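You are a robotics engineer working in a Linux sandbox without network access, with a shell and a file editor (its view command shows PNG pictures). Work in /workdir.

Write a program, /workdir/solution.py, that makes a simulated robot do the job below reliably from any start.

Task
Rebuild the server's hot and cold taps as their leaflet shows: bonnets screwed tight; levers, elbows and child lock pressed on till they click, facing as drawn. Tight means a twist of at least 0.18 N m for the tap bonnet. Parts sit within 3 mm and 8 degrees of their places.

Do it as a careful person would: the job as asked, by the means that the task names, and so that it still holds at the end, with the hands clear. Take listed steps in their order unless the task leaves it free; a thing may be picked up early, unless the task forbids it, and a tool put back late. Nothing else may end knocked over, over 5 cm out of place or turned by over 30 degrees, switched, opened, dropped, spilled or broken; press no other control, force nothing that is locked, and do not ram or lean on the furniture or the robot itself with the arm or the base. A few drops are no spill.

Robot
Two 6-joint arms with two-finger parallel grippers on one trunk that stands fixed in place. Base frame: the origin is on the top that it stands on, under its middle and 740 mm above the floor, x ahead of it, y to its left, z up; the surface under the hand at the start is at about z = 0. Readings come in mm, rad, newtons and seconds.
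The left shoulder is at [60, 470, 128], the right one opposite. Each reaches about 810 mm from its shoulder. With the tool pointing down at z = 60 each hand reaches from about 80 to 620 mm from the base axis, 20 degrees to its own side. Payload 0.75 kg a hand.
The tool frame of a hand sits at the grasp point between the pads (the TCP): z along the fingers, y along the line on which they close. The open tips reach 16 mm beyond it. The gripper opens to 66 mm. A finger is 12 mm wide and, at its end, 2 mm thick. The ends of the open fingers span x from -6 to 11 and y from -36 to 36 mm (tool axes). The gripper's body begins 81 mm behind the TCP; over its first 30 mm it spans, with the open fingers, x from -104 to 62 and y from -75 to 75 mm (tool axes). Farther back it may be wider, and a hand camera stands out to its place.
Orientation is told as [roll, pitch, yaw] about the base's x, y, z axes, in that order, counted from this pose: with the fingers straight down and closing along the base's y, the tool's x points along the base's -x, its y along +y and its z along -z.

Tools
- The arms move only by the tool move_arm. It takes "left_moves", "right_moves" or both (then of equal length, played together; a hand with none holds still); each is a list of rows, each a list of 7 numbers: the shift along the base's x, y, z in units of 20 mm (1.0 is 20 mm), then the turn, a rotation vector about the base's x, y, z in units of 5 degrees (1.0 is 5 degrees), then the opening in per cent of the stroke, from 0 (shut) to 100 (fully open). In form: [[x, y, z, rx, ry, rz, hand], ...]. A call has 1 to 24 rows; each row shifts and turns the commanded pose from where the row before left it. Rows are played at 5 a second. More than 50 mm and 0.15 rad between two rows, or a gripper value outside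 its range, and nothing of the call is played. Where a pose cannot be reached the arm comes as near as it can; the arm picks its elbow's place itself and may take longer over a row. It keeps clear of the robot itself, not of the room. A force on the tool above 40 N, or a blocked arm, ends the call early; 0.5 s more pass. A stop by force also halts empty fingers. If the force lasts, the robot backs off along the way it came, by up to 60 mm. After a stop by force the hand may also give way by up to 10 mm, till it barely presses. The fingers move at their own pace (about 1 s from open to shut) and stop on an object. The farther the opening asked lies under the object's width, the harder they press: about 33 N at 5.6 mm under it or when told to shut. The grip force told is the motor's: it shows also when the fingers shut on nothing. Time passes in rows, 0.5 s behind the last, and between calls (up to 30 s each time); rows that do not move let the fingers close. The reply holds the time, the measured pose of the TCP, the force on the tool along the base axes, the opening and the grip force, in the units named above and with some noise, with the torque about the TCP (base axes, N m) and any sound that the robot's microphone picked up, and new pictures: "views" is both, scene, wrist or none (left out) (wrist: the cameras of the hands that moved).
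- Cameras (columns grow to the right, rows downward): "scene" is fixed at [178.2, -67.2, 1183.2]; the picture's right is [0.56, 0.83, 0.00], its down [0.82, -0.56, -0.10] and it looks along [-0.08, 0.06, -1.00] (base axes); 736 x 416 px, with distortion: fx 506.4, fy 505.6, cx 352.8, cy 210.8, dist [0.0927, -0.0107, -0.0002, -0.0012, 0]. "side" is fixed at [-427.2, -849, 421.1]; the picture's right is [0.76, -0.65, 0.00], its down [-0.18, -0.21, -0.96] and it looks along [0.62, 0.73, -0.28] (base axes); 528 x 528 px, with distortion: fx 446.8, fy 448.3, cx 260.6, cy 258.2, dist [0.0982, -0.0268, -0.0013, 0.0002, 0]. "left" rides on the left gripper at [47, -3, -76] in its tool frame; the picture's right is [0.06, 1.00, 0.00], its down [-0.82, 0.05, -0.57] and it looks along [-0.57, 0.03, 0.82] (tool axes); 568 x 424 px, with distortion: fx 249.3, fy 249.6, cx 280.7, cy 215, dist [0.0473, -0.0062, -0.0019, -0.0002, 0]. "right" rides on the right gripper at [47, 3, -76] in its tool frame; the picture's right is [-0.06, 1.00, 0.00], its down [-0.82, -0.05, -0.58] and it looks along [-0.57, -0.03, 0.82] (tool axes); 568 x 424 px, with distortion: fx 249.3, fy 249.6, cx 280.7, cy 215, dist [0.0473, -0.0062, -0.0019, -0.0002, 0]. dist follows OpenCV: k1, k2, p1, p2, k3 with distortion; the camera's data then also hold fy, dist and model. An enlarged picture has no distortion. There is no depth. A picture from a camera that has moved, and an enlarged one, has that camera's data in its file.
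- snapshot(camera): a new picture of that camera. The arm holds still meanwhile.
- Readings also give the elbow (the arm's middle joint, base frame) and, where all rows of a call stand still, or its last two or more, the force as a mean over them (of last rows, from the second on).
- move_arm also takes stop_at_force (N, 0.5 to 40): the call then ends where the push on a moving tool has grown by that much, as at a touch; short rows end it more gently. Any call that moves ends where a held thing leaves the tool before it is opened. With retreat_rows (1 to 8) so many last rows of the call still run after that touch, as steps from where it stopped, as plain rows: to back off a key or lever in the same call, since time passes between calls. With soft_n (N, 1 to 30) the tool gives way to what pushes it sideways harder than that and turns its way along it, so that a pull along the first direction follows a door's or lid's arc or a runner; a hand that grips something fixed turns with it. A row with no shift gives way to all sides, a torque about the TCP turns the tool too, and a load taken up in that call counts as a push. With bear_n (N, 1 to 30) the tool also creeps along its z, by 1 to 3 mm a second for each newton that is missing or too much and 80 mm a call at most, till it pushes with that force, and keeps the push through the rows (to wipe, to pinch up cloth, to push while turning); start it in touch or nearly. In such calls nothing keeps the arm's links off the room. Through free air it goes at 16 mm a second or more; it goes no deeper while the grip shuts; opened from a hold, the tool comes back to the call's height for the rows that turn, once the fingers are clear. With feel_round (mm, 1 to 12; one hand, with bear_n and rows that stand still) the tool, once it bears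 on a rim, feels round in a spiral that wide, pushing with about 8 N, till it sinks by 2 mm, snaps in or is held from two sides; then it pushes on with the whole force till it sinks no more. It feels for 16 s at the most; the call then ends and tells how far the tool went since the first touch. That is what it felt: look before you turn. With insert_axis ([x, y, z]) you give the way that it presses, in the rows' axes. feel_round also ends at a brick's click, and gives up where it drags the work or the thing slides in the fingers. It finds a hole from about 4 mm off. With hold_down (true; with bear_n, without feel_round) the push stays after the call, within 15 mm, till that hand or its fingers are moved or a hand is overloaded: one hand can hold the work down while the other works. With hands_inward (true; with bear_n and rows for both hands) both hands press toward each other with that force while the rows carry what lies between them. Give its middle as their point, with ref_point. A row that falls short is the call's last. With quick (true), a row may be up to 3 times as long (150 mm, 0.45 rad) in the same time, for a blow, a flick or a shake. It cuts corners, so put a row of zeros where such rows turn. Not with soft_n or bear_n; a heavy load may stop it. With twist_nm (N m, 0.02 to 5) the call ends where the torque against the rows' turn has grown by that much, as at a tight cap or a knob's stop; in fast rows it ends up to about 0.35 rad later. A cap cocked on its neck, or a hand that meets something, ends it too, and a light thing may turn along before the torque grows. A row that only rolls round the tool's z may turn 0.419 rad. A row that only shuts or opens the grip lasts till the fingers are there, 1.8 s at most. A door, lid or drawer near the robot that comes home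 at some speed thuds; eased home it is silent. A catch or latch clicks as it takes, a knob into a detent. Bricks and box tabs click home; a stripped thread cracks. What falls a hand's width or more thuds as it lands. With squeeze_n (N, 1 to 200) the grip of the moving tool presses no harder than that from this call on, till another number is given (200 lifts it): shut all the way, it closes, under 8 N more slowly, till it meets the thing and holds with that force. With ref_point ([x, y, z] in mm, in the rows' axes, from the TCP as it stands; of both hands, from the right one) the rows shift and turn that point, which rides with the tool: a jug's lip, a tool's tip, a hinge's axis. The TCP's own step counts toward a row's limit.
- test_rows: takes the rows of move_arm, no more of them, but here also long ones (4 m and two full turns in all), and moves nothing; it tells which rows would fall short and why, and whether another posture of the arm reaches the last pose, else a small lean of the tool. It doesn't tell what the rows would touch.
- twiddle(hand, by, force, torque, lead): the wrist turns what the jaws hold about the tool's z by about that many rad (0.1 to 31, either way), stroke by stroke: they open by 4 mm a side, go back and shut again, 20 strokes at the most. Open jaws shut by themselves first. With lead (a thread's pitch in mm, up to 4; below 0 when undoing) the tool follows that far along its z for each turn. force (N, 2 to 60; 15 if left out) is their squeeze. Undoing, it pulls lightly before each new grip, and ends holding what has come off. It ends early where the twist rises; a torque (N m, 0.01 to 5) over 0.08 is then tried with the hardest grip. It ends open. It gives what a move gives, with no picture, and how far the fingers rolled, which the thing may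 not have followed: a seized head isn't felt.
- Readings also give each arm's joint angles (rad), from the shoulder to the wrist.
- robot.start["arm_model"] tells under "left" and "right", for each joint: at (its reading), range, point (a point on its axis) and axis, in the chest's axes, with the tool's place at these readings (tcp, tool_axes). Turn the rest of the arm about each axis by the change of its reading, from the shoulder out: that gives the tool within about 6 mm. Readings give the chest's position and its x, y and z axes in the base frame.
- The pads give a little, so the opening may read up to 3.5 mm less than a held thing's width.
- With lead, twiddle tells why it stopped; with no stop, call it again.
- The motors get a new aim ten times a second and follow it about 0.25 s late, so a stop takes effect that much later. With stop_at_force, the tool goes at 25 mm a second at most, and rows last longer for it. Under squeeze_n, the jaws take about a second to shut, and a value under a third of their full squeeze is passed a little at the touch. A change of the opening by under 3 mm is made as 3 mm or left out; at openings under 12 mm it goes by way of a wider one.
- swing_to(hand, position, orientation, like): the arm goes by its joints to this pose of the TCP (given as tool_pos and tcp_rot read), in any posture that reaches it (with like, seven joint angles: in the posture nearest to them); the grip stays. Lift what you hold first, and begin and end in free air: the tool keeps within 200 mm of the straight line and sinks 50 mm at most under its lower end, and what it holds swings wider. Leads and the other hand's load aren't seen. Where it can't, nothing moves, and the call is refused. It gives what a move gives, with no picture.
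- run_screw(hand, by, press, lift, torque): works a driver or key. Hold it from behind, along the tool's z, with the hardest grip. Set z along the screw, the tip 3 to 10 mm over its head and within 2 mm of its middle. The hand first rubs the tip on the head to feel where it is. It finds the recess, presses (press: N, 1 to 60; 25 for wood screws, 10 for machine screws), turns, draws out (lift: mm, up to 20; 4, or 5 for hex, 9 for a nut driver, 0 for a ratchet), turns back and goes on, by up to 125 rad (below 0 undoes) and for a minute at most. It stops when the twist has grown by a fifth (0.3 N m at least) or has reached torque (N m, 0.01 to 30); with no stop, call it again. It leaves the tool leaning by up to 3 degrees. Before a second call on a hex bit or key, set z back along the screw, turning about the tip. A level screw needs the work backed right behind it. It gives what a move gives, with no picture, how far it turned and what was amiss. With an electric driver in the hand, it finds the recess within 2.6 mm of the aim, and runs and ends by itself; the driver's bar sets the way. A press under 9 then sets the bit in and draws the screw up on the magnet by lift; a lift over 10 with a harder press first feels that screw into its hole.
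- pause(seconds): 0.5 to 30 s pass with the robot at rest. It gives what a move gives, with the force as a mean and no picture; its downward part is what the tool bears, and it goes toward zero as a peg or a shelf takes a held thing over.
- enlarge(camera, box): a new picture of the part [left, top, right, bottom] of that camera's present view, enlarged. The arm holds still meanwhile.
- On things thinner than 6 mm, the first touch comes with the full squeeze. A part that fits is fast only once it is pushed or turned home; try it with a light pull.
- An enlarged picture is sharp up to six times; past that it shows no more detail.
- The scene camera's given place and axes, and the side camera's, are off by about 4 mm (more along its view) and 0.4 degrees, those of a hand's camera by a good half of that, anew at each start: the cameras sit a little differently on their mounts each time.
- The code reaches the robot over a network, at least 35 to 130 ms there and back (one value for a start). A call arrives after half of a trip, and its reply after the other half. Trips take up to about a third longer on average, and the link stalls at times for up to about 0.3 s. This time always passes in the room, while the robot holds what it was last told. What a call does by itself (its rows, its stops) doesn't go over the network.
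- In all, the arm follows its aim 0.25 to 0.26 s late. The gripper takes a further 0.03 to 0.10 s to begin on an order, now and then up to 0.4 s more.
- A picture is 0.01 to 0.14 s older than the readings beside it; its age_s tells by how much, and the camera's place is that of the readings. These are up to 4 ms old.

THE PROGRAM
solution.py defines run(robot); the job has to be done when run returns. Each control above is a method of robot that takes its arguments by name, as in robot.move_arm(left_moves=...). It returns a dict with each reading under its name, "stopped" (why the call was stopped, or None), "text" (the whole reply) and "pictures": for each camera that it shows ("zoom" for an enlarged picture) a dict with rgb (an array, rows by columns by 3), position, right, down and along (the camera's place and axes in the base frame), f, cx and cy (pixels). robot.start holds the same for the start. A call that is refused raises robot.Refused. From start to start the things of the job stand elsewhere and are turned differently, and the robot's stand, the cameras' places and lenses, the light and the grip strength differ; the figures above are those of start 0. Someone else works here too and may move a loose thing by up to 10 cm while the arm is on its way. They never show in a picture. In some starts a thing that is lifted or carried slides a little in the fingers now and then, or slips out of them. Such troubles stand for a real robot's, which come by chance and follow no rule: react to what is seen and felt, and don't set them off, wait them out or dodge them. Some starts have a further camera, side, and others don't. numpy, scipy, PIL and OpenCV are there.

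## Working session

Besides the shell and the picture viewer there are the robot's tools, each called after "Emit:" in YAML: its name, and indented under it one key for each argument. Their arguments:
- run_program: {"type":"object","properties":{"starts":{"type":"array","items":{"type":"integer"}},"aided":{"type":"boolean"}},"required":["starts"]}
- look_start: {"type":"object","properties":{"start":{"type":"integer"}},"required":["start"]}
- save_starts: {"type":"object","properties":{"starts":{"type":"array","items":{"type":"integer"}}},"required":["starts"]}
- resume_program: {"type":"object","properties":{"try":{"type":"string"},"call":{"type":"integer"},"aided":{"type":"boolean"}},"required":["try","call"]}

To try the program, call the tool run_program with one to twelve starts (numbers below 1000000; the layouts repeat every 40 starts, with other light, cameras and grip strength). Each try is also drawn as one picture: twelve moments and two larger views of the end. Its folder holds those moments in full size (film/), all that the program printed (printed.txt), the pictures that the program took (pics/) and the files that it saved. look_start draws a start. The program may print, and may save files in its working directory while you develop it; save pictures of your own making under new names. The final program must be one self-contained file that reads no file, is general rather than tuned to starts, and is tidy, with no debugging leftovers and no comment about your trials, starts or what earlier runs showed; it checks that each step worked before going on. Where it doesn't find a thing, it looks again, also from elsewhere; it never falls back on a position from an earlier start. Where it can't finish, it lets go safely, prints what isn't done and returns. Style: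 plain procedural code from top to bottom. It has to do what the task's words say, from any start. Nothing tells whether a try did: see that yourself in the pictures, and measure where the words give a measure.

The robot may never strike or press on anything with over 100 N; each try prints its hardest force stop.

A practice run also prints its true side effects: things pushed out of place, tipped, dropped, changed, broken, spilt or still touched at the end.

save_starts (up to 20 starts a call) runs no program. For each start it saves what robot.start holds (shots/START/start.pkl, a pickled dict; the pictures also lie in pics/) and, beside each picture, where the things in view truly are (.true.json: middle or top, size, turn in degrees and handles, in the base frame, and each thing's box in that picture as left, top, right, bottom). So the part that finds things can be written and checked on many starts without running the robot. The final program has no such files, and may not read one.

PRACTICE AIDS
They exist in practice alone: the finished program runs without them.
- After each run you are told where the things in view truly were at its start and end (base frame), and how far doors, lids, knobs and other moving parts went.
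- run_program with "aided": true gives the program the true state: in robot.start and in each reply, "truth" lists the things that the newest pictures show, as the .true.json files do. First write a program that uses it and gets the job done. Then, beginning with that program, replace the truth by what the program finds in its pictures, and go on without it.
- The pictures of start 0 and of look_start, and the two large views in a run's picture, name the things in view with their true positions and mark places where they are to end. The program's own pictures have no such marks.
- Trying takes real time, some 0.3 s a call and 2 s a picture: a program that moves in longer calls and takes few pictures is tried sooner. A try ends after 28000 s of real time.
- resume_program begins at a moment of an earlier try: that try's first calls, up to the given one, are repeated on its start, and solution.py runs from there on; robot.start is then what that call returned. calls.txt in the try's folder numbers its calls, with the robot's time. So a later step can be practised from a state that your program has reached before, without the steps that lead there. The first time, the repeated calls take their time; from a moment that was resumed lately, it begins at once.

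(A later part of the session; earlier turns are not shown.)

```bash
cd /workdir && sed -n 620,1180p solution.py
```

```text
def arm_links(arm, q):
    """The tool's pose, the elbow and the wrist for one or many sets of joint angles."""
    yaw, rise = q[..., 0], q[..., 1] + arm.bend
    elbow = arm.shoulder + arm.upper * np.stack(
        [np.cos(yaw) * np.sin(rise), np.sin(yaw) * np.sin(rise), np.cos(rise)], -1)
    forearm = Rotation.from_euler("ZY", np.stack([yaw, q[..., 1] + q[..., 2] - np.pi / 2], -1))
    wrist = elbow + arm.fore * forearm.apply([1, 0, 0])
    axes = (forearm * Rotation.from_euler("XYX", q[..., 3:])).as_matrix()
    axes = axes[..., [2, 1, 0]] * [-1, 1, 1]
    return pose_of(axes, wrist + arm.tool * axes[..., 2]), elbow, wrist


def tool_pose(arm, q):
    return arm_links(arm, q)[0]


def joints_for(arm, pose):
    """Joint angles for one or many poses; too far a pose gets the arm stretched straight."""
    wrist = pose[..., :3, 3] - arm.tool * pose[..., :3, 2] - arm.shoulder
    far = norm(wrist, axis=-1)
    upper, fore = arm.upper, arm.fore
    at_shoulder = np.arccos(np.clip((far ** 2 + upper ** 2 - fore ** 2) / (2 * far * upper), -1, 1))
    at_elbow = np.arccos(np.clip((upper ** 2 + fore ** 2 - far ** 2) / (2 * upper * fore), -1, 1))
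    yaw = np.arctan2(wrist[..., 1], wrist[..., 0])
    shoulder = np.arccos(wrist[..., 2] / far) - at_shoulder - arm.bend
    elbow = np.pi - at_elbow + arm.bend
    forearm = Rotation.from_euler("ZY", np.stack([yaw, shoulder + elbow - np.pi / 2], -1))
    hand = Rotation.from_matrix((pose[..., :3, :3] * [-1, 1, 1])[..., [2, 1, 0]])
    return np.concatenate([np.stack([yaw, shoulder, elbow], -1),
                           (forearm.inv() * hand).as_euler("XYX")], -1)


def in_range(arm, q):
    q = q - arm.offsets
    return ((q > LOWEST) & (q < HIGHEST)).all(-1)


def make_arm(start, hand):
    """offsets: the readings' errors; mount: the camera's pose in the tool frame; order: the pose
    last ordered; lag: how far the joints have lately stayed behind their orders."""
    model = start["arm_model"][hand]
    shoulder, elbow, wrist = np.array(model["point"])[[1, 3, 5]]
    upper = elbow - shoulder
    out = np.cross(model["axis"][1], [0, 0, 1])
    picture = start["pictures"][hand]
    read = read_pose(start, hand)
    arm = Record(hand=hand, side=np.sign(shoulder[1]),
                 shoulder=shoulder + np.round(start["chest position"]), upper=norm(upper),
                 bend=np.arctan2(upper @ out, upper[2]) - model["at"][1],
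                 fore=norm(wrist - elbow), tool=norm(model["tcp"] - wrist),
                 offsets=np.zeros(6), given_mount=inv(read) @ camera_pose(picture),
                 lens=make_view(picture), order=read, order_known=False, opening=STROKE,
                 lag=np.zeros(6))
    arm.mount = arm.given_mount
    return arm


def take_readings(job, reply):
    job.reply = reply
    for arm in job.arms:
        arm.q = joints_for(arm, read_pose(reply, arm.hand)) + arm.offsets
        arm.pose = tool_pose(arm, arm.q)
        arm.width = reply[arm.hand + "_width"]
    return reply


def drag(arm, q):
    """How far the joints' orders lie beyond them: a part for weight, and a part for friction."""
    pose, _, wrist = arm_links(arm, q)
    wrist, tool = (norm(p[..., :2] - arm.shoulder[:2], axis=-1) for p in (wrist, pose[..., :3, 3]))
    weight, friction = np.zeros(np.shape(q)), np.zeros(np.shape(q)) + FRICTION
    weight[..., 1] = 0.001 - 2.45e-5 * (wrist + tool)
    weight[..., 2] = -0.0045 - 6e-5 * (tool - wrist)
    friction[..., 1] += 1.6e-5 * (wrist + tool)
    return weight + arm.lag, friction


def orders_for(arm, path):
    """Joint orders that lead along a path although each joint sticks within a band of friction."""
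    orders, rest, sense = [], arm.q, np.zeros(6)
    for q, weight, friction in zip(path, *drag(arm, np.array(path))):
        moves = np.abs(q - rest) > 7e-4
        sense = np.where(moves, np.sign(q - rest), sense)
        rest = np.where(moves, q, rest)
        orders.append(q - arm.offsets + weight + sense * friction)
    return np.array(orders), sense


def play(job, arm, poses, **options):
    """Orders a run of poses, one a row. Tells whether it was played to its end."""
    rows, last = [], arm.order
    for pose in poses:
        shift = pose[:3, 3] - last[:3, 3]
        turn = Rotation.from_matrix(pose[:3, :3] @ last[:3, :3].T).as_rotvec()
        count = int(max(norm(shift) / 48, norm(turn) / 0.145)) + 1
        row = np.r_[shift / 20 / count, np.degrees(turn) / 5 / count, arm.opening / STROKE * 100]
        rows += [[float(x) for x in row]] * count
        last = pose
    for first in range(0, len(rows), 24):
        reply = job.robot.move_arm(**{arm.hand + "_moves": rows[first:first + 24]}, **options)
        take_readings(job, reply)
        job.clicks += "snap" in reply["text"]
        if reply["stopped"] or "out of reach" in reply["text"]:
            arm.order, arm.order_known = resting_order(arm), False
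            if "commanded pose is now the measured one" in reply["text"]:
                arm.order = read_pose(reply, arm.hand)
            return False
    arm.order = last
    return True


def resting_order(arm):
    return tool_pose(arm, arm.q - arm.offsets + drag(arm, arm.q)[0])


def renew_order(job, arm):
    """The ordered pose drifts, and after a stop it is known only roughly. In free air, this sets
    it anew."""
    order = resting_order(arm)
    angles = Rotation.from_matrix(order[:3, :3] @ FINGERS_DOWN).as_euler("xyz")
    try:
        take_readings(job, job.robot.swing_to(
            hand=arm.hand, position=order[:3, 3].tolist(), orientation=angles.tolist(),
            like=job.reply[arm.hand + "_joint angles"]))
        arm.order, arm.order_known = order, True
    except job.robot.Refused:
        pass


def follow(job, arm, path, free=True, **options):
    """Moves through a list of joint angles, one a row."""
    orders, sense = orders_for(arm, path)
    done = play(job, arm, tool_pose(arm, orders), **options)
    if done and free:
        arm.lag = np.clip(arm.lag + 0.35 * np.abs(sense) * (path[-1] - arm.q), -0.03, 0.03)
    return done


def straight(start, goal, step, degrees=7.0):
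    """Poses along the straight line, without its start."""
    shift = goal[:3, 3] - start[:3, 3]
    turn = Rotation.from_matrix(goal[:3, :3] @ start[:3, :3].T).as_rotvec()
    count = int(max(norm(shift) / step, np.degrees(norm(turn)) / degrees)) + 1
    share = np.arange(1, count + 1)[:, None] / count
    return pose_of(Rotation.from_rotvec(turn * share).as_matrix() @ start[:3, :3],
                   start[:3, 3] + shift * share)


def glide(job, arm, goal, step=15.0, **options):
    """Moves the tool straight to a pose."""
    return follow(job, arm, joints_for(arm, straight(arm.pose, goal, step)), **options)


def set_grip(job, arm, opening, **options):
    arm.opening = float(np.clip(opening, 0, STROKE))
    return play(job, arm, [resting_order(arm)], **options)


def shut(job, arm, squeeze):
    """Shuts the fingers and waits till they hold."""
    set_grip(job, arm, 0, squeeze_n=squeeze)
    for _ in range(3):
        if job.reply[arm.hand + "_gripper_force"] < 0.6 * min(squeeze, 25):
            take_readings(job, job.robot.pause(seconds=0.6))


def holds_something(job, arm):
    """Waits till the shutting fingers stand, and tells whether there is something between them."""
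    for _ in range(8):
        width = arm.width
        take_readings(job, job.robot.pause(seconds=0.6))
        if width - arm.width < 0.3:
            break
    return arm.width > 1.5


def hand_view(job, arm, points=None):
    """A picture from the hand's camera, enlarged as far as still shows some points."""
    lens = arm.lens
    lens.pose = arm.pose @ arm.mount
    u = np.array([(0, 0), lens.size]) if points is None else pixels(lens, points)
    view = make_view(shrunk(take_picture(job, arm.hand, lens, u, 4.0), 560), lens.pose)
    for cuts in (FINGER_CUTS[:2], FINGER_CUTS[1:3], FINGER_CUTS[2:4]):
        corners = np.array([(c[i], c[j], c[0]) for c in cuts for i in (1, 2) for j in (3, 4)])
        for finger in finger_points(corners, arm.width):
            mask_out(view, apply(arm.pose, finger), 2 + view.f / (150 if cuts[0, 0] > 0 else 50))
    return view


def take_picture(job, camera, lens, u, most):
    """The part of a camera's view that holds the pixels u."""
    size = np.array(lens.size, float)
    low, high = np.clip(u.min(0), 0, size), np.clip(u.max(0), 0, size)
    share = max(((high - low) / size).max(), 1 / most)
    if share > 0.9:
        return job.robot.snapshot(camera=camera)["pictures"][camera]
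    corner = np.clip((low + high - share * size) / 2, 0, size - share * size)
    window = [int(round(x)) for x in np.r_[corner, corner + share * size]]
    return job.robot.enlarge(camera=camera, box=window)["pictures"]["zoom"]


# ---------------------------------------------------------------------------- keeping clear

OVER_TAPS = 150.0
MAST = frame((0, 0, 95), (0, -20, 0))


def robot_body(job):
    pieces = [turned([(0, 48), (62, 48)]), turned([(62, 38), (105, 38)]),
              turned([(0, 22), (700, 22)], at=MAST)]
    for arm in job.arms:
        foot = frame(arm.shoulder * [1, 1, 0])
        pieces += placed([turned([(0, 103), (22, 103)]), turned([(22, 68), (165, 68)]),
                          box((60, 60, 28), frame((-125, 0, 28)))], foot)
    return pieces


def obstacles(job, without=()):
    """Pieces that the arms keep clear of, each with its margin. The robot refuses to go near its
    shoulders' feet, and there is no way up from under its leaning mast."""
    found = [(piece, 8.0) for piece in robot_body(job)]
    found += [(turned([(0, 108), (75, 108)], at=frame(arm.shoulder * [1, 1, 0])), 8.0)
              for arm in job.arms]
    found += [(box((150, 22, 350), MAST @ frame((-128, 0, 350))), 14.0)]
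    if job.unit is not None:
        found += [(Record(**{**vars(piece), "rounding": 0.0}), 0.5)
                  for piece in solid(placed(UNIT, job.unit))]
    for thing in job.things:
        if not any(thing is other for other in without):
            found += [(piece, thing.doubt) for piece in placed(SHAPES[thing.kind], thing.pose)]
    return found


def clearance(job, arm, q, width, without=(), load=()):
    """The least room round hand, forearm and load, less the margins, for rows of joint angles."""
    poses, elbow, wrist = arm_links(arm, q)
    balls = np.vstack([hand_balls(width)] + list(load))
    centres = np.einsum("nij,mj->nmi", poses[:, :3, :3], balls[:, :3]) + poses[:, None, :3, 3]
    share = np.linspace(0.15, 1, 6)[:, None]
    centres = np.concatenate([centres, wrist[:, None] + (elbow - wrist)[:, None] * share], 1)
    radii = np.r_[balls[:, 3] + balls[:, 4], np.full(6, 48.0)]
    room = (centres[..., 2] - radii).min(1) - 0.5
    room = np.minimum(np.minimum(room, 10 * room), 30.0)
    low, high = centres.min(0), centres.max(0)
    for piece, margin in obstacles(job, without):
        middle = apply(piece.at, piece.middle)
        near = norm(np.clip(middle, low, high) - middle, axis=1) < norm(piece.half) + radii + 20
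        if near.any():
            gaps = distance_to(piece, centres[:, near]) - radii[near] - margin
            room = np.minimum(room, gaps.min(1))
    return room


def joint_line(arm, a, b, step=40.0, angle=0.125):
    """Rows that lead from one set of joint angles to another."""
    poses = tool_pose(arm, np.linspace(a, b, 9))
    length = norm(np.diff(poses[:, :3, 3], axis=0), axis=1).max() * 8
    turn = norm(six_of(inv(poses[:-1]) @ poses[1:])[:, 3:], axis=1).max() * 8
    return np.linspace(a, b, int(max(length / step, turn / angle)) + 2)[1:]


def raised(arm, q, height):
    """A posture with the tool over its present place, or drawn back, at least at some height."""
    pose = tool_pose(arm, q)
    if pose[2, 3] >= height:
        return q
    inward = unit((arm.shoulder - pose[:3, 3]) * [1, 1, 0])
    for back in np.arange(0, 200, 5.0):
        higher = joints_for(arm, frame(inward * back + [0, 0, height - pose[2, 3]]) @ pose)
        if higher[2] > min(q[2] - 0.05, 0.5):
            break
    return np.clip(higher, LOWEST + arm.offsets, HIGHEST + arm.offsets)


def drawn_in(yaw):
    """The posture in which an arm waits, high and near its shoulder."""
    return np.array([yaw, -0.42, 1.8, 0, 1.76, 0])


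def room_along(job, arm, corners, width, load):
    """The least room on each leg of a way."""
    return [clearance(job, arm, np.vstack([a, joint_line(arm, a, b, 8)]), width, (), load).min()
            for a, b in zip(corners, corners[1:])]


def backed_out(job, arm, q, width, load):
    """A posture drawn back along the fingers, where that clears the way up past a handle."""
    outs = [joints_for(arm, tool_pose(arm, q) @ frame((0, 0, -back))) for back in (25, 50, 75)]
    outs = [q] + [out for out in outs if in_range(arm, out) and out[2] > 0.4]
    rooms = [min(room_along(job, arm, [q, out, raised(arm, out, OVER_TAPS)], width, load))
             for out in outs]
    return outs[np.argmax(np.minimum(rooms, 7) - np.arange(len(outs)) / 4)]


def route(job, arm, goal, width, load):
    """The corners of a way to some joint angles over whatever stands between, or None."""
    ends = np.array([backed_out(job, arm, q, width, load) for q in (arm.q, goal)])
    tight = np.minimum(clearance(job, arm, ends, width, (), load) - 2, 0)
    lowest, best = tool_pose(arm, ends)[:, 2, 3].max() + 15, (-np.inf, None)
    direct = [(height, False) for height in (0, 110, 150, 190, 250, 330)]
    for height, inward in direct + [(190, True), (330, True)]:
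        height = max(height, lowest)
        up, down = ([q, raised(arm, q, min(height, OVER_TAPS)), raised(arm, q, height)]
                    for q in ends)
        corners = up + [drawn_in(q[0]) for q in ends if inward] + down[::-1]
        rooms = room_along(job, arm, corners, width, load)
        spares = min(rooms[:2]) - tight[0], min(rooms[2:-2]) - 14, min(rooms[-2:]) - tight[1]
        if min(spares) > best[0] and spares[2] > -3:
            best = min(spares), [arm.q] + corners + [goal]
        if best[0] >= 0:
            break
    return best[1]


def travel(job, arm, goal, opening=None, load=()):
    """Goes to some joint angles, and arrives moving down; slowly where there is little room."""
    width, path = arm.width if opening is None else opening, []
    renew_order(job, arm)
    corners = route(job, arm, goal, width, load)
    if corners is None:
        return False
    for i, room in enumerate(room_along(job, arm, corners, width, load)):
        step = 10 if room < 8 else 20 if i > len(corners) - 4 else 40
        if np.abs(corners[i + 1] - corners[i]).max() > 1e-3:
            path.append(joint_line(arm, corners[i], corners[i + 1], step))
    arm.opening = arm.opening if opening is None else opening
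    return follow(job, arm, np.vstack(path))


def park(job, arm):
    goal = drawn_in(0.3 * arm.side)
    if np.abs(arm.q - goal).max() > 0.1:
        travel(job, arm, goal)


def take_turn(job, arm):
    """Only one arm works at a time."""
    for other in job.arms:
        if other is not arm:
            park(job, other)


# ------------------------------------------------------------------------------- calibration

def measure_mount(arm, view):
    """Sets the camera's place on the hand by where it sees the finger tips."""
    view.pose, view.mask = arm.given_mount, np.zeros_like(view.mask)
    shape = [drawn(points) for points in finger_points(FINGER_EDGE, arm.width)]
    tips = frame((0, 0, 16))
    _, shift = best_shift(view, shape, np.eye(4), view.f / 10, view.f / 249, 1.0)
    found = fit(view, shape, np.eye(4), tips, (5, 5, 5, 0.2, 0.2, 0.2),
                swung(view, np.eye(4), tips[:3, 3], shift), step=0.7)
    if found.quality > 0.6:
        arm.mount = inv(found.pose) @ arm.given_mount
    return found.quality > 0.6


def unit_corners(job):
    return apply(job.unit, [(x, y, z) for x in (-40, 96) for y in (-120, 120) for z in (0, 80)])


def pointing(arm, target, lean, roll, in_tool):
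    """The tool leaning away from the shoulder, with a target at some place in its frame."""
    outward = heading(target - arm.shoulder)
    pose = frame(target, (0, 0, outward)) @ frame(degrees=(0, -lean, 0))
    return pose @ frame(degrees=(0, 0, roll)) @ pose_of(FINGERS_DOWN, 0) @ frame(-np.array(in_tool))


def sight_unit(job, arm, first):
    """Where the hand's camera sees the tap unit, with the weights of that measurement."""
    view = hand_view(job, arm, None if first else unit_corners(job))
    about = job.unit @ UNIT_MIDDLE
    trials = []
    for roll in (-6, -3, 0, 3, 6) if first else (0,):
        pose = about @ frame(degrees=(0, 0, roll)) @ inv(UNIT_MIDDLE)
        score, shift = best_shift(view, UNIT, pose, 70 if first else 30, 2, 3.0)
        trials.append((score, swung(view, pose, about[:3, 3], shift)))
    start = max(trials, key=lambda trial: trial[0])[1]
    found = fit(view, UNIT, start, start @ UNIT_MIDDLE, (20, 20, 20, 5, 5, 5), step=1.5)
    if found.quality < 0.5 or found.count < 200:
        return None
    floor = np.diag(np.r_[[0.4] * 3, np.radians([0.1] * 3)] ** 2)
    return Record(arm=arm, reading=arm.q - arm.offsets,
                  seen=inv(arm.pose) @ found.pose @ UNIT_MIDDLE,
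                  weights=inv(np.linalg.cholesky(4 * found.covariance + floor)))


def adjust(job, sightings, rough):
    """Finds the joint offsets and the unit's pose that explain all sightings best."""
    def unpack(x):
        return x[:12].reshape(2, 6), rough @ motion(np.r_[x[12:14], 0, 0, 0, x[14]])

    def misfit(x):
        offsets, pose = unpack(x)
        errors = [x / np.r_[np.radians([1.2, 1.2, 1.2, 3, 3, 3] * 2), 8, 8, 0.01]]
        for s in sightings:
            tool = tool_pose(s.arm, s.reading + offsets[HANDS.index(s.arm.hand)])
            errors.append(s.weights @ six_of(inv(pose @ UNIT_MIDDLE) @ tool @ s.seen))
        return np.concatenate(errors)

    solved = least_squares(misfit, np.zeros(15), loss="soft_l1", f_scale=2.0, x_scale="jac")
    offsets, job.unit = unpack(solved.x)
    for arm, found in zip(job.arms, offsets):
        arm.offsets = found
    take_readings(job, job.reply)
    return solved.fun[15:].reshape(-1, 6)


def calibrate(job):
    """Each arm looks at the tap unit from several sides."""
    rough, sightings = job.unit, []
    for arm in job.arms:
        take_turn(job, arm)
        count = 0
        for lean, roll, distance in [(20, 0, 135), (5, 40, 120), (35, 0, 110), (5, -40, 120),
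                                     (25, 25, 160), (25, -25, 160), (10, 0, 180)]:
            middle = (job.unit @ UNIT_MIDDLE)[:3, 3]
            poses = [pointing(arm, middle, lean + more, roll, (15, 0, distance))
                     for more in range(0, 40, 5)]
            q = joints_for(arm, np.array(poses))
            q = q[in_range(arm, q) & (q[:, 2] > 0.55) & (clearance(job, arm, q, STROKE) > 20)]
            if count == 4 or not len(q) or not travel(job, arm, q[0], STROKE):
                continue
            sighting = sight_unit(job, arm, count == 0)
            if sighting:
                sightings.append(sighting)
                adjust(job, sightings, rough)
                count += 1
        if count < 2:
            return False
    return True


# ----------------------------------------------------------------------------------- finding

RESTING, PERCHED = (4, 4, 0.8, 0.6, 0.6, 4), (4, 4, 3, 8, 8, 8)
SURE = 0.66


def thing(name, pose, quality=1.0, doubt=3.0):
    """side: the tap that it is on; fast: fastened there; doubt: the margin that the arms keep;
    near: seen from close by; glimpsed: seen only in part; spread: how far a new fit may move it."""
    return Record(kind=name, pose=pose, quality=quality, doubt=doubt, side=None, fast=False,
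                  clicked=False, near=False, glimpsed=False, spread=RESTING)


def place_of(part):
    return apply(part.pose, middle_of(SHAPES[part.kind]))


def loose(job, name):
    return [part for part in job.things if part.kind == name and part.side is None]


def forget(job, gone):
    job.things = [part for part in job.things if not any(part is other for other in gone)]


def fitted_pieces(job):
    return [piece for part in job.things if part.side is not None
            for piece in placed(SHAPES[part.kind], part.pose)]


def block_pieces(job):
    return [piece for block in loose(job, "block") for piece in placed(SHAPES["block"], block.pose)]


def floor_at(job, point):
    """The height of the top, plate or block under a point."""
    slabs = placed(UNIT[1:2], job.unit) + [p for p in block_pieces(job) if p.form == "box"]
    return max([0.0] + [2 * slab.half[2] for slab in slabs
                        if distance_to(slab, np.r_[point[:2], slab.half[2]]) < 0])


def resting(name, rest):
    """A part's pose at rest on the origin, with its middle straight above that."""
    turn = pose_of(Rotation.from_euler("XYZ", rest, degrees=True).as_matrix(), 0)
    middle = apply(turn, middle_of(SHAPES[name]))
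    return frame((-middle[0], -middle[1], -heights_of(SHAPES[name], turn)[0])) @ turn


def coloured(view, name):
    """Which pixels have a part's colour; grey takes on some of a picture's strong tint."""
    light, a, b = np.moveaxis(view.lab, 2, 0)
    tint = max(np.median(np.hypot(a, b)[::8, ::8]) / 38, 1) if KINDS[name].grey else 1
    values = np.dstack([light, np.hypot(a, b) / tint, np.degrees(np.arctan2(b, a)) % 360])
    return np.any([((values >= limits[:, 0]) & (values <= limits[:, 1])).all(2)
                   for limits in KINDS[name].colour], 0)


def colour_share(view, name, pose, screens=()):
    """How much of a part has its colour, as far as it is in sight."""
    points = apply(pose, inner_points(SHAPES[name]))
    points = points[in_sight(view, points) & ~hidden_by(screens, points, view.pose[:3, 3])]
    x, y = np.round(pixels(view, points)).astype(int).T
    return float(coloured(view, name)[y, x].mean()) if len(points) else 0.0


def has_colour(view, part, screens):
    """Bright metal mirrors its surroundings, so less of it shows its own colour."""
    mirrors = part.kind == "spring" or (part.kind == "bonnet" and part.quality > 0.74)
    return colour_share(view, part.kind, part.pose, screens) >= (0.25 if mirrors else 0.45)


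def shows_bore(view, lever):
    """Whether a lever that seems upright has the dark hole of its underside on top."""
    top = apply(lever.pose, np.vstack([np.zeros(3), 8 * level_ways(45)]) + [0, 0, 18.8])
    x, y = np.clip(pixels(view, top), 0, np.array(view.size) - 1).astype(int).T
    return view.lab[y[0], x[0], 0] < 0.55 * np.median(view.lab[y, x, 0])


def mask_points(view, points, margin):
    """Ignores the convex hull of some points, widened by a margin in mm."""
    points = points[apply(inv(view.pose), points)[:, 2] > 40]
    if len(points):
        mask_out(view, points, margin * scale_at(view, points.mean(0)))


def with_own_mask(view):
    return Record(**{**vars(view), "mask": view.mask.copy()})


def colour_outside(view, name, pose):
    """The share of the pixels of a part's colour that lie outside its outline."""
    covered = with_own_mask(view)
    for piece in placed(SHAPES[name], pose):
        mask_points(covered, hull_points(piece), 1)
    right = coloured(view, name)
    return np.sum(right & (covered.mask == 0)) / (np.sum(right & (view.mask == 0)) + 1)


def mask_robot(job, view):
    """Ignores the robot's body and arms."""
    for piece in robot_body(job):
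        mask_points(view, hull_points(piece), 10)
    for arm in job.arms:
        pose, elbow, wrist = arm_links(arm, arm.q)
        joints = [arm.shoulder, elbow, wrist, apply(pose, (0, 0, -100)), pose[:3, 3]]
        links = list(zip(joints, joints[1:], (70, 50, 55, 60)))
        for a, b, radius in links[:1 if norm(view.pose[:3, 3] - pose[:3, 3]) < 100 else 4]:
            mask_points(view, np.linspace(a, b, 8), radius)


def mask_known(job, view):
    """Ignores the robot, the leaflet and what stands on the unit's plate."""
    mask_robot(job, view)
    pieces = solid(placed(UNIT[:1] + UNIT[2:], job.unit)) + fitted_pieces(job)
    for piece in pieces + [placed(SHAPES["leaflet"], b.pose)[0] for b in loose(job, "leaflet")]:
        mask_points(view, hull_points(piece), 1.5)


def without_rim(job, view, name):
    """A view that ignores the plate's rim, which looks like the end of a lying bonnet, or at
    least its corners, which look like a stem's collar."""
    view, plate = with_own_mask(view), placed(UNIT, job.unit)[1]
    corners = apply(plate.at, plate.half * [(1, 1, 1), (1, -1, 1), (-1, -1, 1), (-1, 1, 1)])
    for side in np.linspace(corners, np.roll(corners, 1, 0), 8, axis=1):
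        if name == "bonnet":
            mask_points(view, np.vstack([side, side * [1, 1, 0]]), 2)
```

```bash
cd /workdir && sed -n 1180,1700p solution.py
```

```text
            mask_points(view, np.vstack([side, side * [1, 1, 0]]), 2)
        elif name == "stem":
            mask_points(view, np.vstack([side[0], side[0] * [1, 1, 0]]), 11)
    return view


def unit_pieces(job):
    return solid(placed(UNIT, job.unit)) + fitted_pieces(job)


def unit_shift(job, view, point, screens=()):
    """The small motion by which a picture shows the unit off its place, near some point."""
    found = fit(view, UNIT, job.unit, frame(point), (3, 3, 1.5, 0.4, 0.4, 0.4),
                screens=fitted_pieces(job) + list(screens))
    return found.pose @ inv(job.unit) if found.quality > 0.35 else np.eye(4)


def without_unit(job, view, point):
    """A view that ignores the unit's own edges, but not what is seen against it."""
    view, pose = with_own_mask(view), unit_shift(job, view, point) @ job.unit
    points, _ = outline(view, UNIT, pose, 0.5, fitted_pieces(job))
    for pixel in np.round(pixels(view, apply(pose, points))).astype(int).tolist():
        cv2.circle(view.mask, pixel, max(1, round(0.8 * scale_at(view, point))), 1, -1)
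    return view


def within_reach(job, points):
    away = np.min([norm((points - arm.shoulder)[..., :2], axis=-1) for arm in job.arms], 0)
    return (away < 660) & (points[..., 0] > -140) & (np.abs(points[..., 1]) < 580)


def footprint(name):
    return norm(np.ptp(inner_points(SHAPES[name])[:, :2], axis=0))


def likely_pixels(job, view, name):
    """Pixels over the top where there are edges of a part's colour, the likeliest first."""
    scale = scale_at(view, on_plane(view, np.array(view.size) / 2, 0))
    shrink = max(1, round(scale / 1.8))
    edges = np.maximum(edge_responses(view, shrink), 0).max(0)
    right, masked = (cv2.resize(x, edges.shape[::-1], interpolation=cv2.INTER_NEAREST)
                     for x in (coloured(view, name).astype(np.uint8), view.mask))
    size, near = footprint(name) * scale / shrink, np.ones((5, 5), np.uint8)
    signs = edges * cv2.dilate(right, near) * (cv2.dilate(masked, near) == 0)
    signs = cv2.GaussianBlur(signs, (0, 0), 0.3 * size)
    around = cv2.dilate(signs, np.ones((int(0.6 * size) * 2 + 1,) * 2, np.uint8))
    y, x = np.nonzero((signs >= around) & (signs > 0.012))
    peaks = shrink * np.c_[x, y][np.argsort(-signs[y, x])]
    return [peak for peak in peaks if within_reach(job, on_plane(view, peak, 10))][:10]


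def coils_near(view, point):
    """The pixel and the heading of a lying spring, told by the stripes of its coils, or None."""
    x, y = np.meshgrid(*[np.arange(-24, 24, 0.5)] * 2)
    u = pixels(view, point + np.stack([x, y, 0 * x], -1)).astype(np.float32)
    light = cv2.remap(view.rgb, u, None, cv2.INTER_LINEAR, None, cv2.BORDER_REPLICATE).mean(2)
    light -= cv2.GaussianBlur(light, (0, 0), 3)
    unrest = np.sqrt(cv2.GaussianBlur(light ** 2, (0, 0), 7)) + 8
    turns, stripes = np.radians(np.arange(0, 180, 4)), []
    for turn in turns:
        phase = (x * np.cos(turn) + y * np.sin(turn)) * 2 * np.pi / COIL_PITCH
        wave = np.dstack([light * np.cos(phase), light * np.sin(phase)])
        stripes.append(norm(cv2.GaussianBlur(wave, (0, 0), 7), axis=2) * (np.hypot(x, y) < 14))
    k, i, j = np.unravel_index(np.argmax(stripes), np.shape(stripes))
    least = 0.36 if scale_at(view, point) < 2.5 else 0.28
    return (u[i, j], np.degrees(turns[k])) if stripes[k][i, j] > least * unrest[i, j] else None


def on_glitter(view, pose, reach):
    """A lying spring's pose shifted onto its glitter; its outline would fit its shadow too."""
    middle = apply(pose, middle_of(SHAPES["spring"]))
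    scale = scale_at(view, middle)
    size = int(1.2 * scale) + 1
    glitter = cv2.morphologyEx(view.lab[..., 0], cv2.MORPH_TOPHAT, np.ones((2 * size - 1,) * 2))
    glitter = cv2.dilate(np.minimum(glitter, 25) * (view.mask == 0), np.ones((size, size)))
    shifts = np.indices(view.mask.shape)[::-1].reshape(2, -1).T - pixels(view, middle)
    beyond = np.maximum(norm(shifts, axis=1) - reach * scale, 0)
    best = np.argmax(cv2.GaussianBlur(glitter, (0, 0), 4 * scale).ravel() - beyond)
    return slid(view, pose, middle, shifts[best])


def share_in_sight(view, part):
    return in_sight(view, apply(part.pose, inner_points(SHAPES[part.kind]))).mean()


def by_the_unit(job, part):
    """Whether a part is so near taps or manifold that it is seen against them or behind them."""
    way_up = place_of(part) * [1, 1, 0] + np.outer([20, 45, 63], [0, 0, 1])
    return any(distance_to(piece, way_up).min() < footprint(part.kind) / 2 + 20
               for piece in solid(placed(UNIT, job.unit)) if piece.half[2] > 2)


def identify(job, view, name, pixel, rest, floor=None):
    """A part that rests in a certain way near some pixel, or None. One that is only glimpsed
    beside the unit counts as doubtful."""
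    shape, at_rest, place = SHAPES[name], resting(name, rest), on_plane(view, pixel, 11)
    turns = (0,) if KINDS[name].round and rest[1] == 0 else range(0, 360, 12)
    reach, coiled = 6 + 0.45 * footprint(name), name == "spring" and rest == LYING
    if coiled:
        coils = coils_near(view, place)
        if coils is None:
            return None
        pixel, turns, reach = coils[0], coils[1:], 1.5
    middle = apply(at_rest, middle_of(shape))[2]
    floor = floor or floor_at(job, on_plane(view, pixel, middle + 4))
    foot = on_plane(view, pixel, floor + middle)[:2]
    poses = [frame((*foot, floor), (0, 0, turn)) @ at_rest for turn in turns]
    poses = [on_glitter(view, poses[0], 6)] if coiled else poses
    grain = max(0.8, 1.2 / scale_at(view, place)) * (1 + (len(poses) > 1))
    screens = [p for p in block_pieces(job) if name != "ring" and distance_to(p, place) < 50]
    spread = (4, 4, 0.7, 1, 1, 2 if coiled else 7)
    found = locate(view, shape, poses, reach, grain, spread, screens)
    hopeful = len(poses) > 1 and colour_share(view, name, found.pose) > 0.4
    if hopeful and found.quality < SURE:
        other = locate(view, shape, poses, reach, 0.6 * grain, spread, screens, keep=8)
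        found = other if other.quality > found.quality else found
    if hopeful and KINDS[name].round:
        centre = apply(found.pose, middle_of(shape))
        both_ways = [swing(centre, (0, 0, turn)) @ found.pose for turn in (0, 180)]
        found = locate(view, shape, both_ways, 3, 0.5 * grain, spread, screens)
    part = thing(name, found.pose, found.quality + 0.15 * coiled)
    usual = rest in KINDS[name].rests[:KINDS[name].usual] or (name, rest) == ("bonnet", INVERTED)
    share = share_in_sight(view, part)
    if part.quality < 0.5 or not has_colour(view, part, screens):
        return None
    if usual and name == "blue lever" and name in job.dropped and shows_bore(view, part):
        return None
    if share < 0.6:
        if not (usual and share > 0.2 and part.quality > 0.6 and by_the_unit(job, part)):
            return None
        part.quality, part.glimpsed = 0.5 + 0.15 * share * part.quality, True
    part.quality *= 1 if usual else 0.87
    return part


def rests_sought(job, name):
    """A kind that was dropped may lie in any way."""
    return KINDS[name].rests[:None if name in job.dropped else KINDS[name].usual]


def identify_ring(job, view, pixel):
    """A ring lies on a block's pedestal, or else lower. Notes that block."""
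    ring = identify(job, view, "ring", pixel, UPRIGHT, PEDESTAL[2])
    if ring:
        centre = ring.pose[:3, 3]
        poses = [frame(centre, (0, 0, turn)) @ frame(-PEDESTAL) for turn in range(0, 360, 5)]
        found = locate(view, SHAPES["block"], poses, 3, 2.0, (3, 3, 0.5, 0.3, 0.3, 3),
                       placed(SHAPES["ring"], ring.pose))
        if found.quality > 0.36 and found.count > 120:
            note(job, thing("block", found.pose, found.quality * min(found.count / 250, 1), 0.5))
        if any(norm(apply(block.pose, PEDESTAL) - centre) < 12 for block in loose(job, "block")):
            return ring
    lower = [identify(job, view, "ring", pixel, rest) for rest in rests_sought(job, "ring")]
    ring = max(filter(None, [ring] + lower), key=lambda ring: ring.quality, default=None)
    if ring:
        ring.quality *= 0.8
    return ring


def note(job, part):
    """Adds a find, unless something that fits better is known to lie there."""
    def same_place(other):
        gap = norm((place_of(other) - place_of(part))[:2])
        if other.kind == part.kind:
            return gap < (0.7 * footprint(part.kind) if part.kind in KINDS else 60)
        return gap < 10 and other.kind in KINDS and part.kind in KINDS

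    rivals = [other for other in job.things if other.side is None and same_place(other)]
    if all(part.quality > other.quality for other in rivals):
        forget(job, rivals)
        job.things.append(part)


def refuted(job, part):
    return any(norm(place_of(part) - place) < 12 for place in job.found_empty)


def wanted(job, name):
    """The taps that still lack a part of some kind."""
    served = [part.side for part in job.things if part.kind == name]
    return [side for side in KINDS[name].sides if side not in served]


def scan(job, view, sought=()):
    """Notes the loose parts in a picture, and of the kinds sought even glimpses."""
    mask_known(job, view)
    finds = [identify_ring(job, view, pixel) for pixel in likely_pixels(job, view, "ring")]
    for name in KINDS:
        if name != "ring" and wanted(job, name):
            seen = without_rim(job, view, name)
            finds += [identify(job, seen, name, pixel, rest)
                      for pixel in likely_pixels(job, seen, name)
                      for rest in rests_sought(job, name)]
    for part in sorted(filter(None, finds), key=lambda part: -part.quality):
        if part.glimpsed:
            if part.kind in sought and not refuted(job, part) and share_in_sight(view, part) > 0.2:
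                note(job, part)
        elif share_in_sight(view, part) > 0.5:
            part.quality = 0.5 if refuted(job, part) else part.quality
            part.near = norm(place_of(part) - view.pose[:3, 3]) < 280
            part.quality += 0.2 * part.near
            note(job, part)
            for piece in placed(SHAPES[part.kind], part.pose):
                mask_points(view, hull_points(piece), 2)


# ---------------------------------------------------------------------------------- planning

ROOM_FOR_FINGERS = 9.0
RELAY_COST = 3.0


def seat_of(job, name, side, height=None, turn=0):
    """The pose of a fitted part, or of one held over its place."""
    spec = KINDS[name]
    height = spec.seat if height is None else height
    return job.unit @ frame((spec.x, side * TAP_Y, height), (0, 0, turn))


def nearest_arm(job, point):
    return min(job.arms, key=lambda arm: norm(point - arm.shoulder))


def cheapest(plans):
    return min(plans, key=lambda plan: plan.cost, default=Record(cost=np.inf))


def imagined(job, things):
    return Record(**{**vars(job), "things": things})


def posture_costs(job, arm, poses, starts, width, without=(), load=()):
    """How awkward it is to come down to some tool poses; infinite where it can't be done."""
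    low, high = joints_for(arm, poses), joints_for(arm, starts)
    costs = np.full(len(poses), np.inf)
    ok = in_range(arm, low) & in_range(arm, high) & (high[:, 2] > 0.42)
    if ok.any():
        low, high = low[ok], high[ok]
        room = clearance(job, arm, np.vstack(np.linspace(low, high, 4)), width, without, load)
        room = room.reshape(4, -1)
        lean = angle_between(poses[ok, :3, 2], [0, 0, -1])
        cost = ((lean / 35) ** 2 + (low[:, 5] / 2.2) ** 2 + (low[:, 3] / 1.0) ** 2
                + (np.maximum(0.8 - high[:, 2], 0) / 0.3) ** 2 + np.maximum(low[:, 4] - 1.95, 0) * 3
                + (np.maximum(low[:, 2] - 2.5, 0) / 0.2) ** 2 * (0.5 + lean / 20)
                + 1.5 * np.exp(-room[:3].min(0).clip(-2) / 3) + 1.5 * np.exp(-room[3].clip(0) / 6)
                + 3 * np.maximum(-room.min(0), 0))
        costs[ok] = np.where(room.min(0) > -1.5, cost, np.inf)
    for failed, penalty in job.failed_grips:
        apart = six_of(inv(failed) @ poses)
        costs += penalty * ((norm(apart[:, :3], axis=1) < 12) & (norm(apart[:, 3:], axis=1) < 0.4))
    return costs


def hover_height(part, grip):
    """How far over a grip the hand stops to look: clear of any part that may stand there."""
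    top = heights_of(SHAPES[part.kind], part.pose)[1]
    return max(top + 25, 62) - apply(part.pose @ grip, PINCH)[2]


def ways_to_pick(job, arm, part, slants=(0,)):
    """The grips that an arm can take on a part, as tool poses in its frame, the cheapest first."""
    ways, leans = [], np.arange(-180, 180, 7.5)
    from_above = pose_of(FINGERS_DOWN, 0) @ frame(-PINCH)
    leaning = np.array([frame(degrees=(0, lean, 0)) for lean in leans])
    for rank, way in enumerate(KINDS[part.kind].holds):
        options = []
        for start in way.frames:
            for slant in slants if abs((part.pose @ start)[2, 1]) < 0.2 else ():
                grips = start @ leaning @ frame(degrees=(slant, 0, 0)) @ from_above
                options += [Record(grip=grip, width=way.width, sort=(rank, lean, slant))
                            for grip, lean in zip(grips, leans) if (part.pose @ grip)[2, 2] < -0.55
                            and angle_between(grip[:3, 2], [0, 0, -1]) < way.lean]
        if options:
            poses = part.pose @ np.array([option.grip for option in options])
            above = lifted(poses, hover_height(part, options[0].grip))
            costs = posture_costs(job, arm, poses, above, way.width + ROOM_FOR_FINGERS, [part])
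            for option, cost in zip(options, costs):
                option.cost = cost + way.cost + abs(option.sort[2]) / 5
            ways += [option for option in options if option.cost < np.inf]
    return sorted(ways, key=lambda way: way.cost)


def with_sight(job, costs, cameras, point, radius):
    """Adds to the cheaper costs for what the unit or the robot's body hides round a point."""
    screens = placed(UNIT, job.unit) + robot_body(job)
    around = round_about(point, radius)[[0, 1, 3, 4]]
    seeing = np.full(len(costs), np.inf)
    for i in np.argsort(costs):
        if costs[i] < seeing.min():
            seeing[i] = costs[i] + 1.5 * hidden_by(screens, around, cameras[i, :3, 3]).sum()
    return seeing


def target_of(poses, above, extra, lean=65, side=None, yielding=(), hooked=None):
    """Poses to which a part may be brought, those from which it comes, and their extra costs.
    lean: the most that the tool may lean; side: the tap; yielding: things that may be brushed;
    hooked: the spring into which a stem is put."""
    return Record(poses=poses, above=above, extra=np.array(extra), lean=lean, side=side,
                  yielding=list(yielding), hooked=hooked)


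def goal_costs(job, arm, part, grip, width, target, more_lean=0):
    """How awkward each of a target's poses is for a part that is held in some grip."""
    grip = grip @ KINDS[part.kind].cant
    poses, above = target.poses @ grip, target.above @ grip
    if target.hooked:
        load = covering_balls(placed(SHAPES[part.kind], inv(grip)), 0.5)
        costs = posture_costs(job, arm, poses, above, width, [part, target.hooked], load)
        costs = with_sight(job, costs + target.extra, poses @ arm.mount, place_of(target.hooked), 5)
    else:
        costs = posture_costs(job, arm, poses, above, width + KINDS[part.kind].opens,
                              [part] + target.yielding) + target.extra
    lean = angle_between(poses[:, :3, 2], [0, 0, -1])
    return np.where(lean < target.lean + more_lean, costs, np.inf)


def plan_move(job, arm, part, ways, target, *further):
    """The best of some grips with which the arm can bring a part to a target, and further ones."""
    best, tried = Record(cost=np.inf), set()
    for way in ways:
        if way.cost + target.extra.min() >= best.cost:
            break
        if not (KINDS[part.kind].round and way.sort in tried):
            tried.add(way.sort)
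            cost = way.cost + sum(goal_costs(job, arm, part, way.grip, way.width, each).min()
                                  for each in (target, *further))
            best = cheapest([best, Record(cost=cost, arm=arm, part=part, way=way, target=target,
                                          held=None)])
    return best


def tap_target(job, name, side):
    """The poses in which a part may be let go on its tap; a wrong heading costs extra."""
    spec, turns = KINDS[name], np.arange(-180, 180, 15)
    poses = np.array([seat_of(job, name, side, spec.let_go, turn) for turn in turns])
    extra = np.where(spec.round | (turns == 0), 0, 1.5 + np.abs(turns) / 90)
    return target_of(poses, lifted(poses, spec.clear + 14 - spec.let_go), extra, spec.lean, side,
                     [part for part in job.things if name == "ring" and part.side == side])


def plan_fitting(job, part, side):
    target = tap_target(job, part.kind, side)
    return cheapest(plan_move(job, arm, part, ways_to_pick(job, arm, part), target)
                    for arm in job.arms)


def free_spots(job, part, side):
    """A few places on the top, well apart, where a part for some tap can be put down."""
    spots = np.array([(x, y, 0.0) for x in range(0, 460, 20) for y in range(-340, 341, 20)])
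    room = np.min([distance_to(piece, spots + [0, 0, height]) for height in (5, 100)
                   for piece, _ in obstacles(job, [part])], 0) - footprint(part.kind) / 2
    far = [norm((spots - nearest_arm(job, place).shoulder)[:, :2], axis=1)
           for place in (place_of(part), seat_of(job, part.kind, side)[:3, 3])]
    costs = np.maximum(np.abs(np.array(far) - 380) - 90, 0).sum(0) + 3 * np.maximum(70 - room, 0)
    chosen = []
    for i in np.argsort(costs):
        if room[i] > 25 and len(chosen) < 4 and all(norm(spots[i] - s) > 90 for s in chosen):
            chosen.append(spots[i])
    return chosen


def onward_cost(job, part, side):
    """What it takes to go on from a pose: to fit the part, or else to stand it upright first."""
    halfway = [way.cost + RELAY_COST + 4 for arm in job.arms for way in ways_to_pick(job, arm, part)
               if way.grip[2, 2] < -0.62 and part.pose[2, 2] < 0.5]
    return min([plan_fitting(job, part, side).cost, 20] + halfway)


def relay_choices(job, part, side):
    """Ways to put a part down, the best first: a rest, places, and the cost under which a plan
    found before will do."""
    spec, spots = KINDS[part.kind], free_spots(job, part, side)
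    lying = [rest for rest in spec.rests if abs(resting(part.kind, rest)[2, 2]) < 0.2]
    lying.sort(key=lambda rest: -(resting(part.kind, rest)[2] @ part.pose[2]))
    choices = [(UPRIGHT, spots, 16)] + [(rest, [spot], 22 if i else 16)
                                        for i, spot in enumerate(spots) for rest in lying]
    if spec.topples and part.pose[2, 2] < (0.5 if spec.round else -0.5):
        choices = [(rest, spots, 30) for rest in spec.topples]
    choices += [(rest, spots, 30) for rest in spec.rests if rest[0] == 180]
    return choices if spots else []


def relay_target(job, part, side, rest, spots):
    """A part's poses at rest on some spots. A round one can be laid down on any side."""
    name, spec, poses, extra = part.kind, KINDS[part.kind], [], []
    others = imagined(job, [other for other in job.things if other is not part])
    laid_down = spec.round and rest[1] and abs(part.pose[2, 2]) > 0.5
    spins = [frame(degrees=(0, 0, spin)) for spin in range(0, 360, 15 if laid_down else 360)]
    for spot, turn in product(spots, range(0, 360, 30)):
        pose = frame(spot, (0, 0, turn)) @ resting(name, rest)
        if rest in spec.topples or rest[0] == 180:
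            onward = 10
        elif turn == 0 or not (rest == UPRIGHT and spec.round):
            onward = onward_cost(others, thing(name, pose), side)
        poses += [pose @ spin for spin in spins]
        extra += [RELAY_COST + onward] * len(spins)
    return target_of(np.array(poses), lifted(np.array(poses), 40), extra)


def plan_relay(job, part, side):
    """Where to put a part down so that it can be fitted, or stood upright, more easily."""
    best, ways = cheapest([]), [ways_to_pick(job, arm, part) for arm in job.arms]
    if not any(ways):
        ways = [ways_to_pick(job, arm, part, (-20, -10, 10, 20)) for arm in job.arms]
    for rest, spots, good_enough in relay_choices(job, part, side) if any(ways) else ():
        if best.cost >= good_enough:
            target = relay_target(job, part, side, rest, spots)
            best = cheapest([best] + [plan_move(job, arm, part, own, target)
                                      for arm, own in zip(job.arms, ways)])
    return best


def shut_in(job, spring):
    """Whether a spring stands under a tap, or so near the unit that the fingers hardly fit."""
    if spring.pose[2, 2] < 0.9:
        return False
    way_up = place_of(spring) + np.outer(np.arange(10, 70, 5), [0, 0, 1])
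    stems = [thing("stem", seat_of(job, "stem", side), doubt=0.5) for side in (HOT, COLD)]
    ways = [way for arm in job.arms for way in ways_to_pick(imagined(job, stems), arm, spring)]
    return cheapest(ways).cost > 5 or any(distance_to(piece, way_up).min() < 7.5
                                          for piece in solid(placed(UNIT, job.unit)))


def plan_hooking(job, spring):
    """How to put a stem's end into a spring, at a slant where there is no room above it."""
    poses, extra = [], []
    for tilt, axis in [(0, np.zeros(3)), *product((12, 24, 34), level_ways(30))]:
        slanted = frame(spring.pose[:3, 3] + [0, 0, 12], tilt * axis)
        poses += [slanted @ frame((0, 0, tilt / 10 - 6), (0, 0, turn))
                  for turn in range(0, 360, 30)]
        extra += [tilt / 15] * 12
    target = target_of(np.array(poses), np.array(poses) @ frame((0, 0, 75)), extra, hooked=spring)
    onward = tap_target(job, "stem", wanted(job, "stem")[0])
    return cheapest(
        plan_move(job, arm, stem, [way for way in ways_to_pick(job, arm, stem) if way.sort[0] == 1
                                   and abs(way.sort[1]) < 31], target, onward)
        for stem in likeliest(job, "stem") for arm in job.arms)


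def likeliest(job, name):
    return sorted(loose(job, name), key=lambda part: -part.quality)[:len(wanted(job, name))]


def choose_plan(job, name):
    """The next move for the parts of one kind: which of them goes to which tap, and how."""
    sides = wanted(job, name)
    for spring in likeliest(job, "spring") if name == "stem" else ():
        plan = plan_hooking(job, spring) if shut_in(job, spring) else cheapest([])
        if plan.cost < np.inf:
            return plan
    pairings = [[(part, side, plan_fitting(job, part, side))
                 for part, side in zip(likeliest(job, name), order)]
                for order in (sides, sides[::-1])[:len(sides)]]
    pairing = min(pairings, key=lambda pairs: sum(min(plan.cost, 12) for _, _, plan in pairs))
    for part, side, plan in sorted(pairing, key=lambda pair: pair[2].cost):
        if plan.cost > RELAY_COST + 1:
            plan = cheapest([plan, plan_relay(job, part, side)])
        if plan.cost < np.inf:
            return plan
    return None


# --------------------------------------------------------------------------------- searching

def scene_view(job, window=None):
    """The scene camera's picture, or a part of it, with that camera's place corrected."""
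    if window is None:
        picture = job.robot.snapshot(camera="scene")["pictures"]["scene"]
    else:
        picture = job.robot.enlarge(camera="scene", box=window)["pictures"]["zoom"]
    return make_view(picture, job.scene_shift @ camera_pose(picture))


def find_unit(job, view):
    poses = [frame((x, y, 0), (0, 0, turn))
             for x in (120, 260, 400) for y in (-130, 0, 130) for turn in range(-16, 17, 8)]
    found = locate(view, UNIT, poses, 90, 3, (15, 15, 0.1, 0.01, 0.01, 5), keep=4)
    if found.quality > 0.55 and found.count > 200:
        job.unit = found.pose


def find_leaflet(job, view):
    poses = [frame((x, y, 0), (0, 0, turn))
             for x in (400, 520) for y in (-150, 0, 150) for turn in range(-15, 16, 3)]
    found = locate(view, SHAPES["leaflet"], poses, 90, 6, (15, 15, 0.1, 0.01, 0.01, 5), keep=5)
    if found.quality > 0.65 and found.count > 50:
        forget(job, loose(job, "leaflet"))
        job.things.append(thing("leaflet", found.pose, doubt=10))


def find_fixtures(job):
    """Finds the tap unit and the leaflet roughly: from above, or else with the hands' cameras."""
    for arm in [None] + job.arms:
        if arm:
            take_turn(job, arm)
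            travel(job, arm, drawn_in(-0.8 * arm.side))
        view = hand_view(job, arm) if arm else scene_view(job)
        if job.unit is None:
            find_unit(job, view)
        if not loose(job, "leaflet"):
            find_leaflet(job, view)
        if job.unit is not None and loose(job, "leaflet"):
            break
    return job.unit is not None


def align_scene(job):
    """Corrects the scene camera's place by the tap unit, which the arms have measured."""
    view = scene_view(job)
    found = locate(view, UNIT, [job.unit], 25, 2, (15, 15, 5, 0.5, 0.5, 2))
    if found.quality > 0.55:
        job.scene_shift = job.unit @ inv(found.pose)
        view.pose = job.scene_shift @ view.pose
        find_leaflet(job, view)
    return view


def go_look(job, arm, point, distance, anew=False):
    """Brings the open hand's camera to where it has a free sight of a point and round it; anew:
    from another side."""
    take_turn(job, arm)
```

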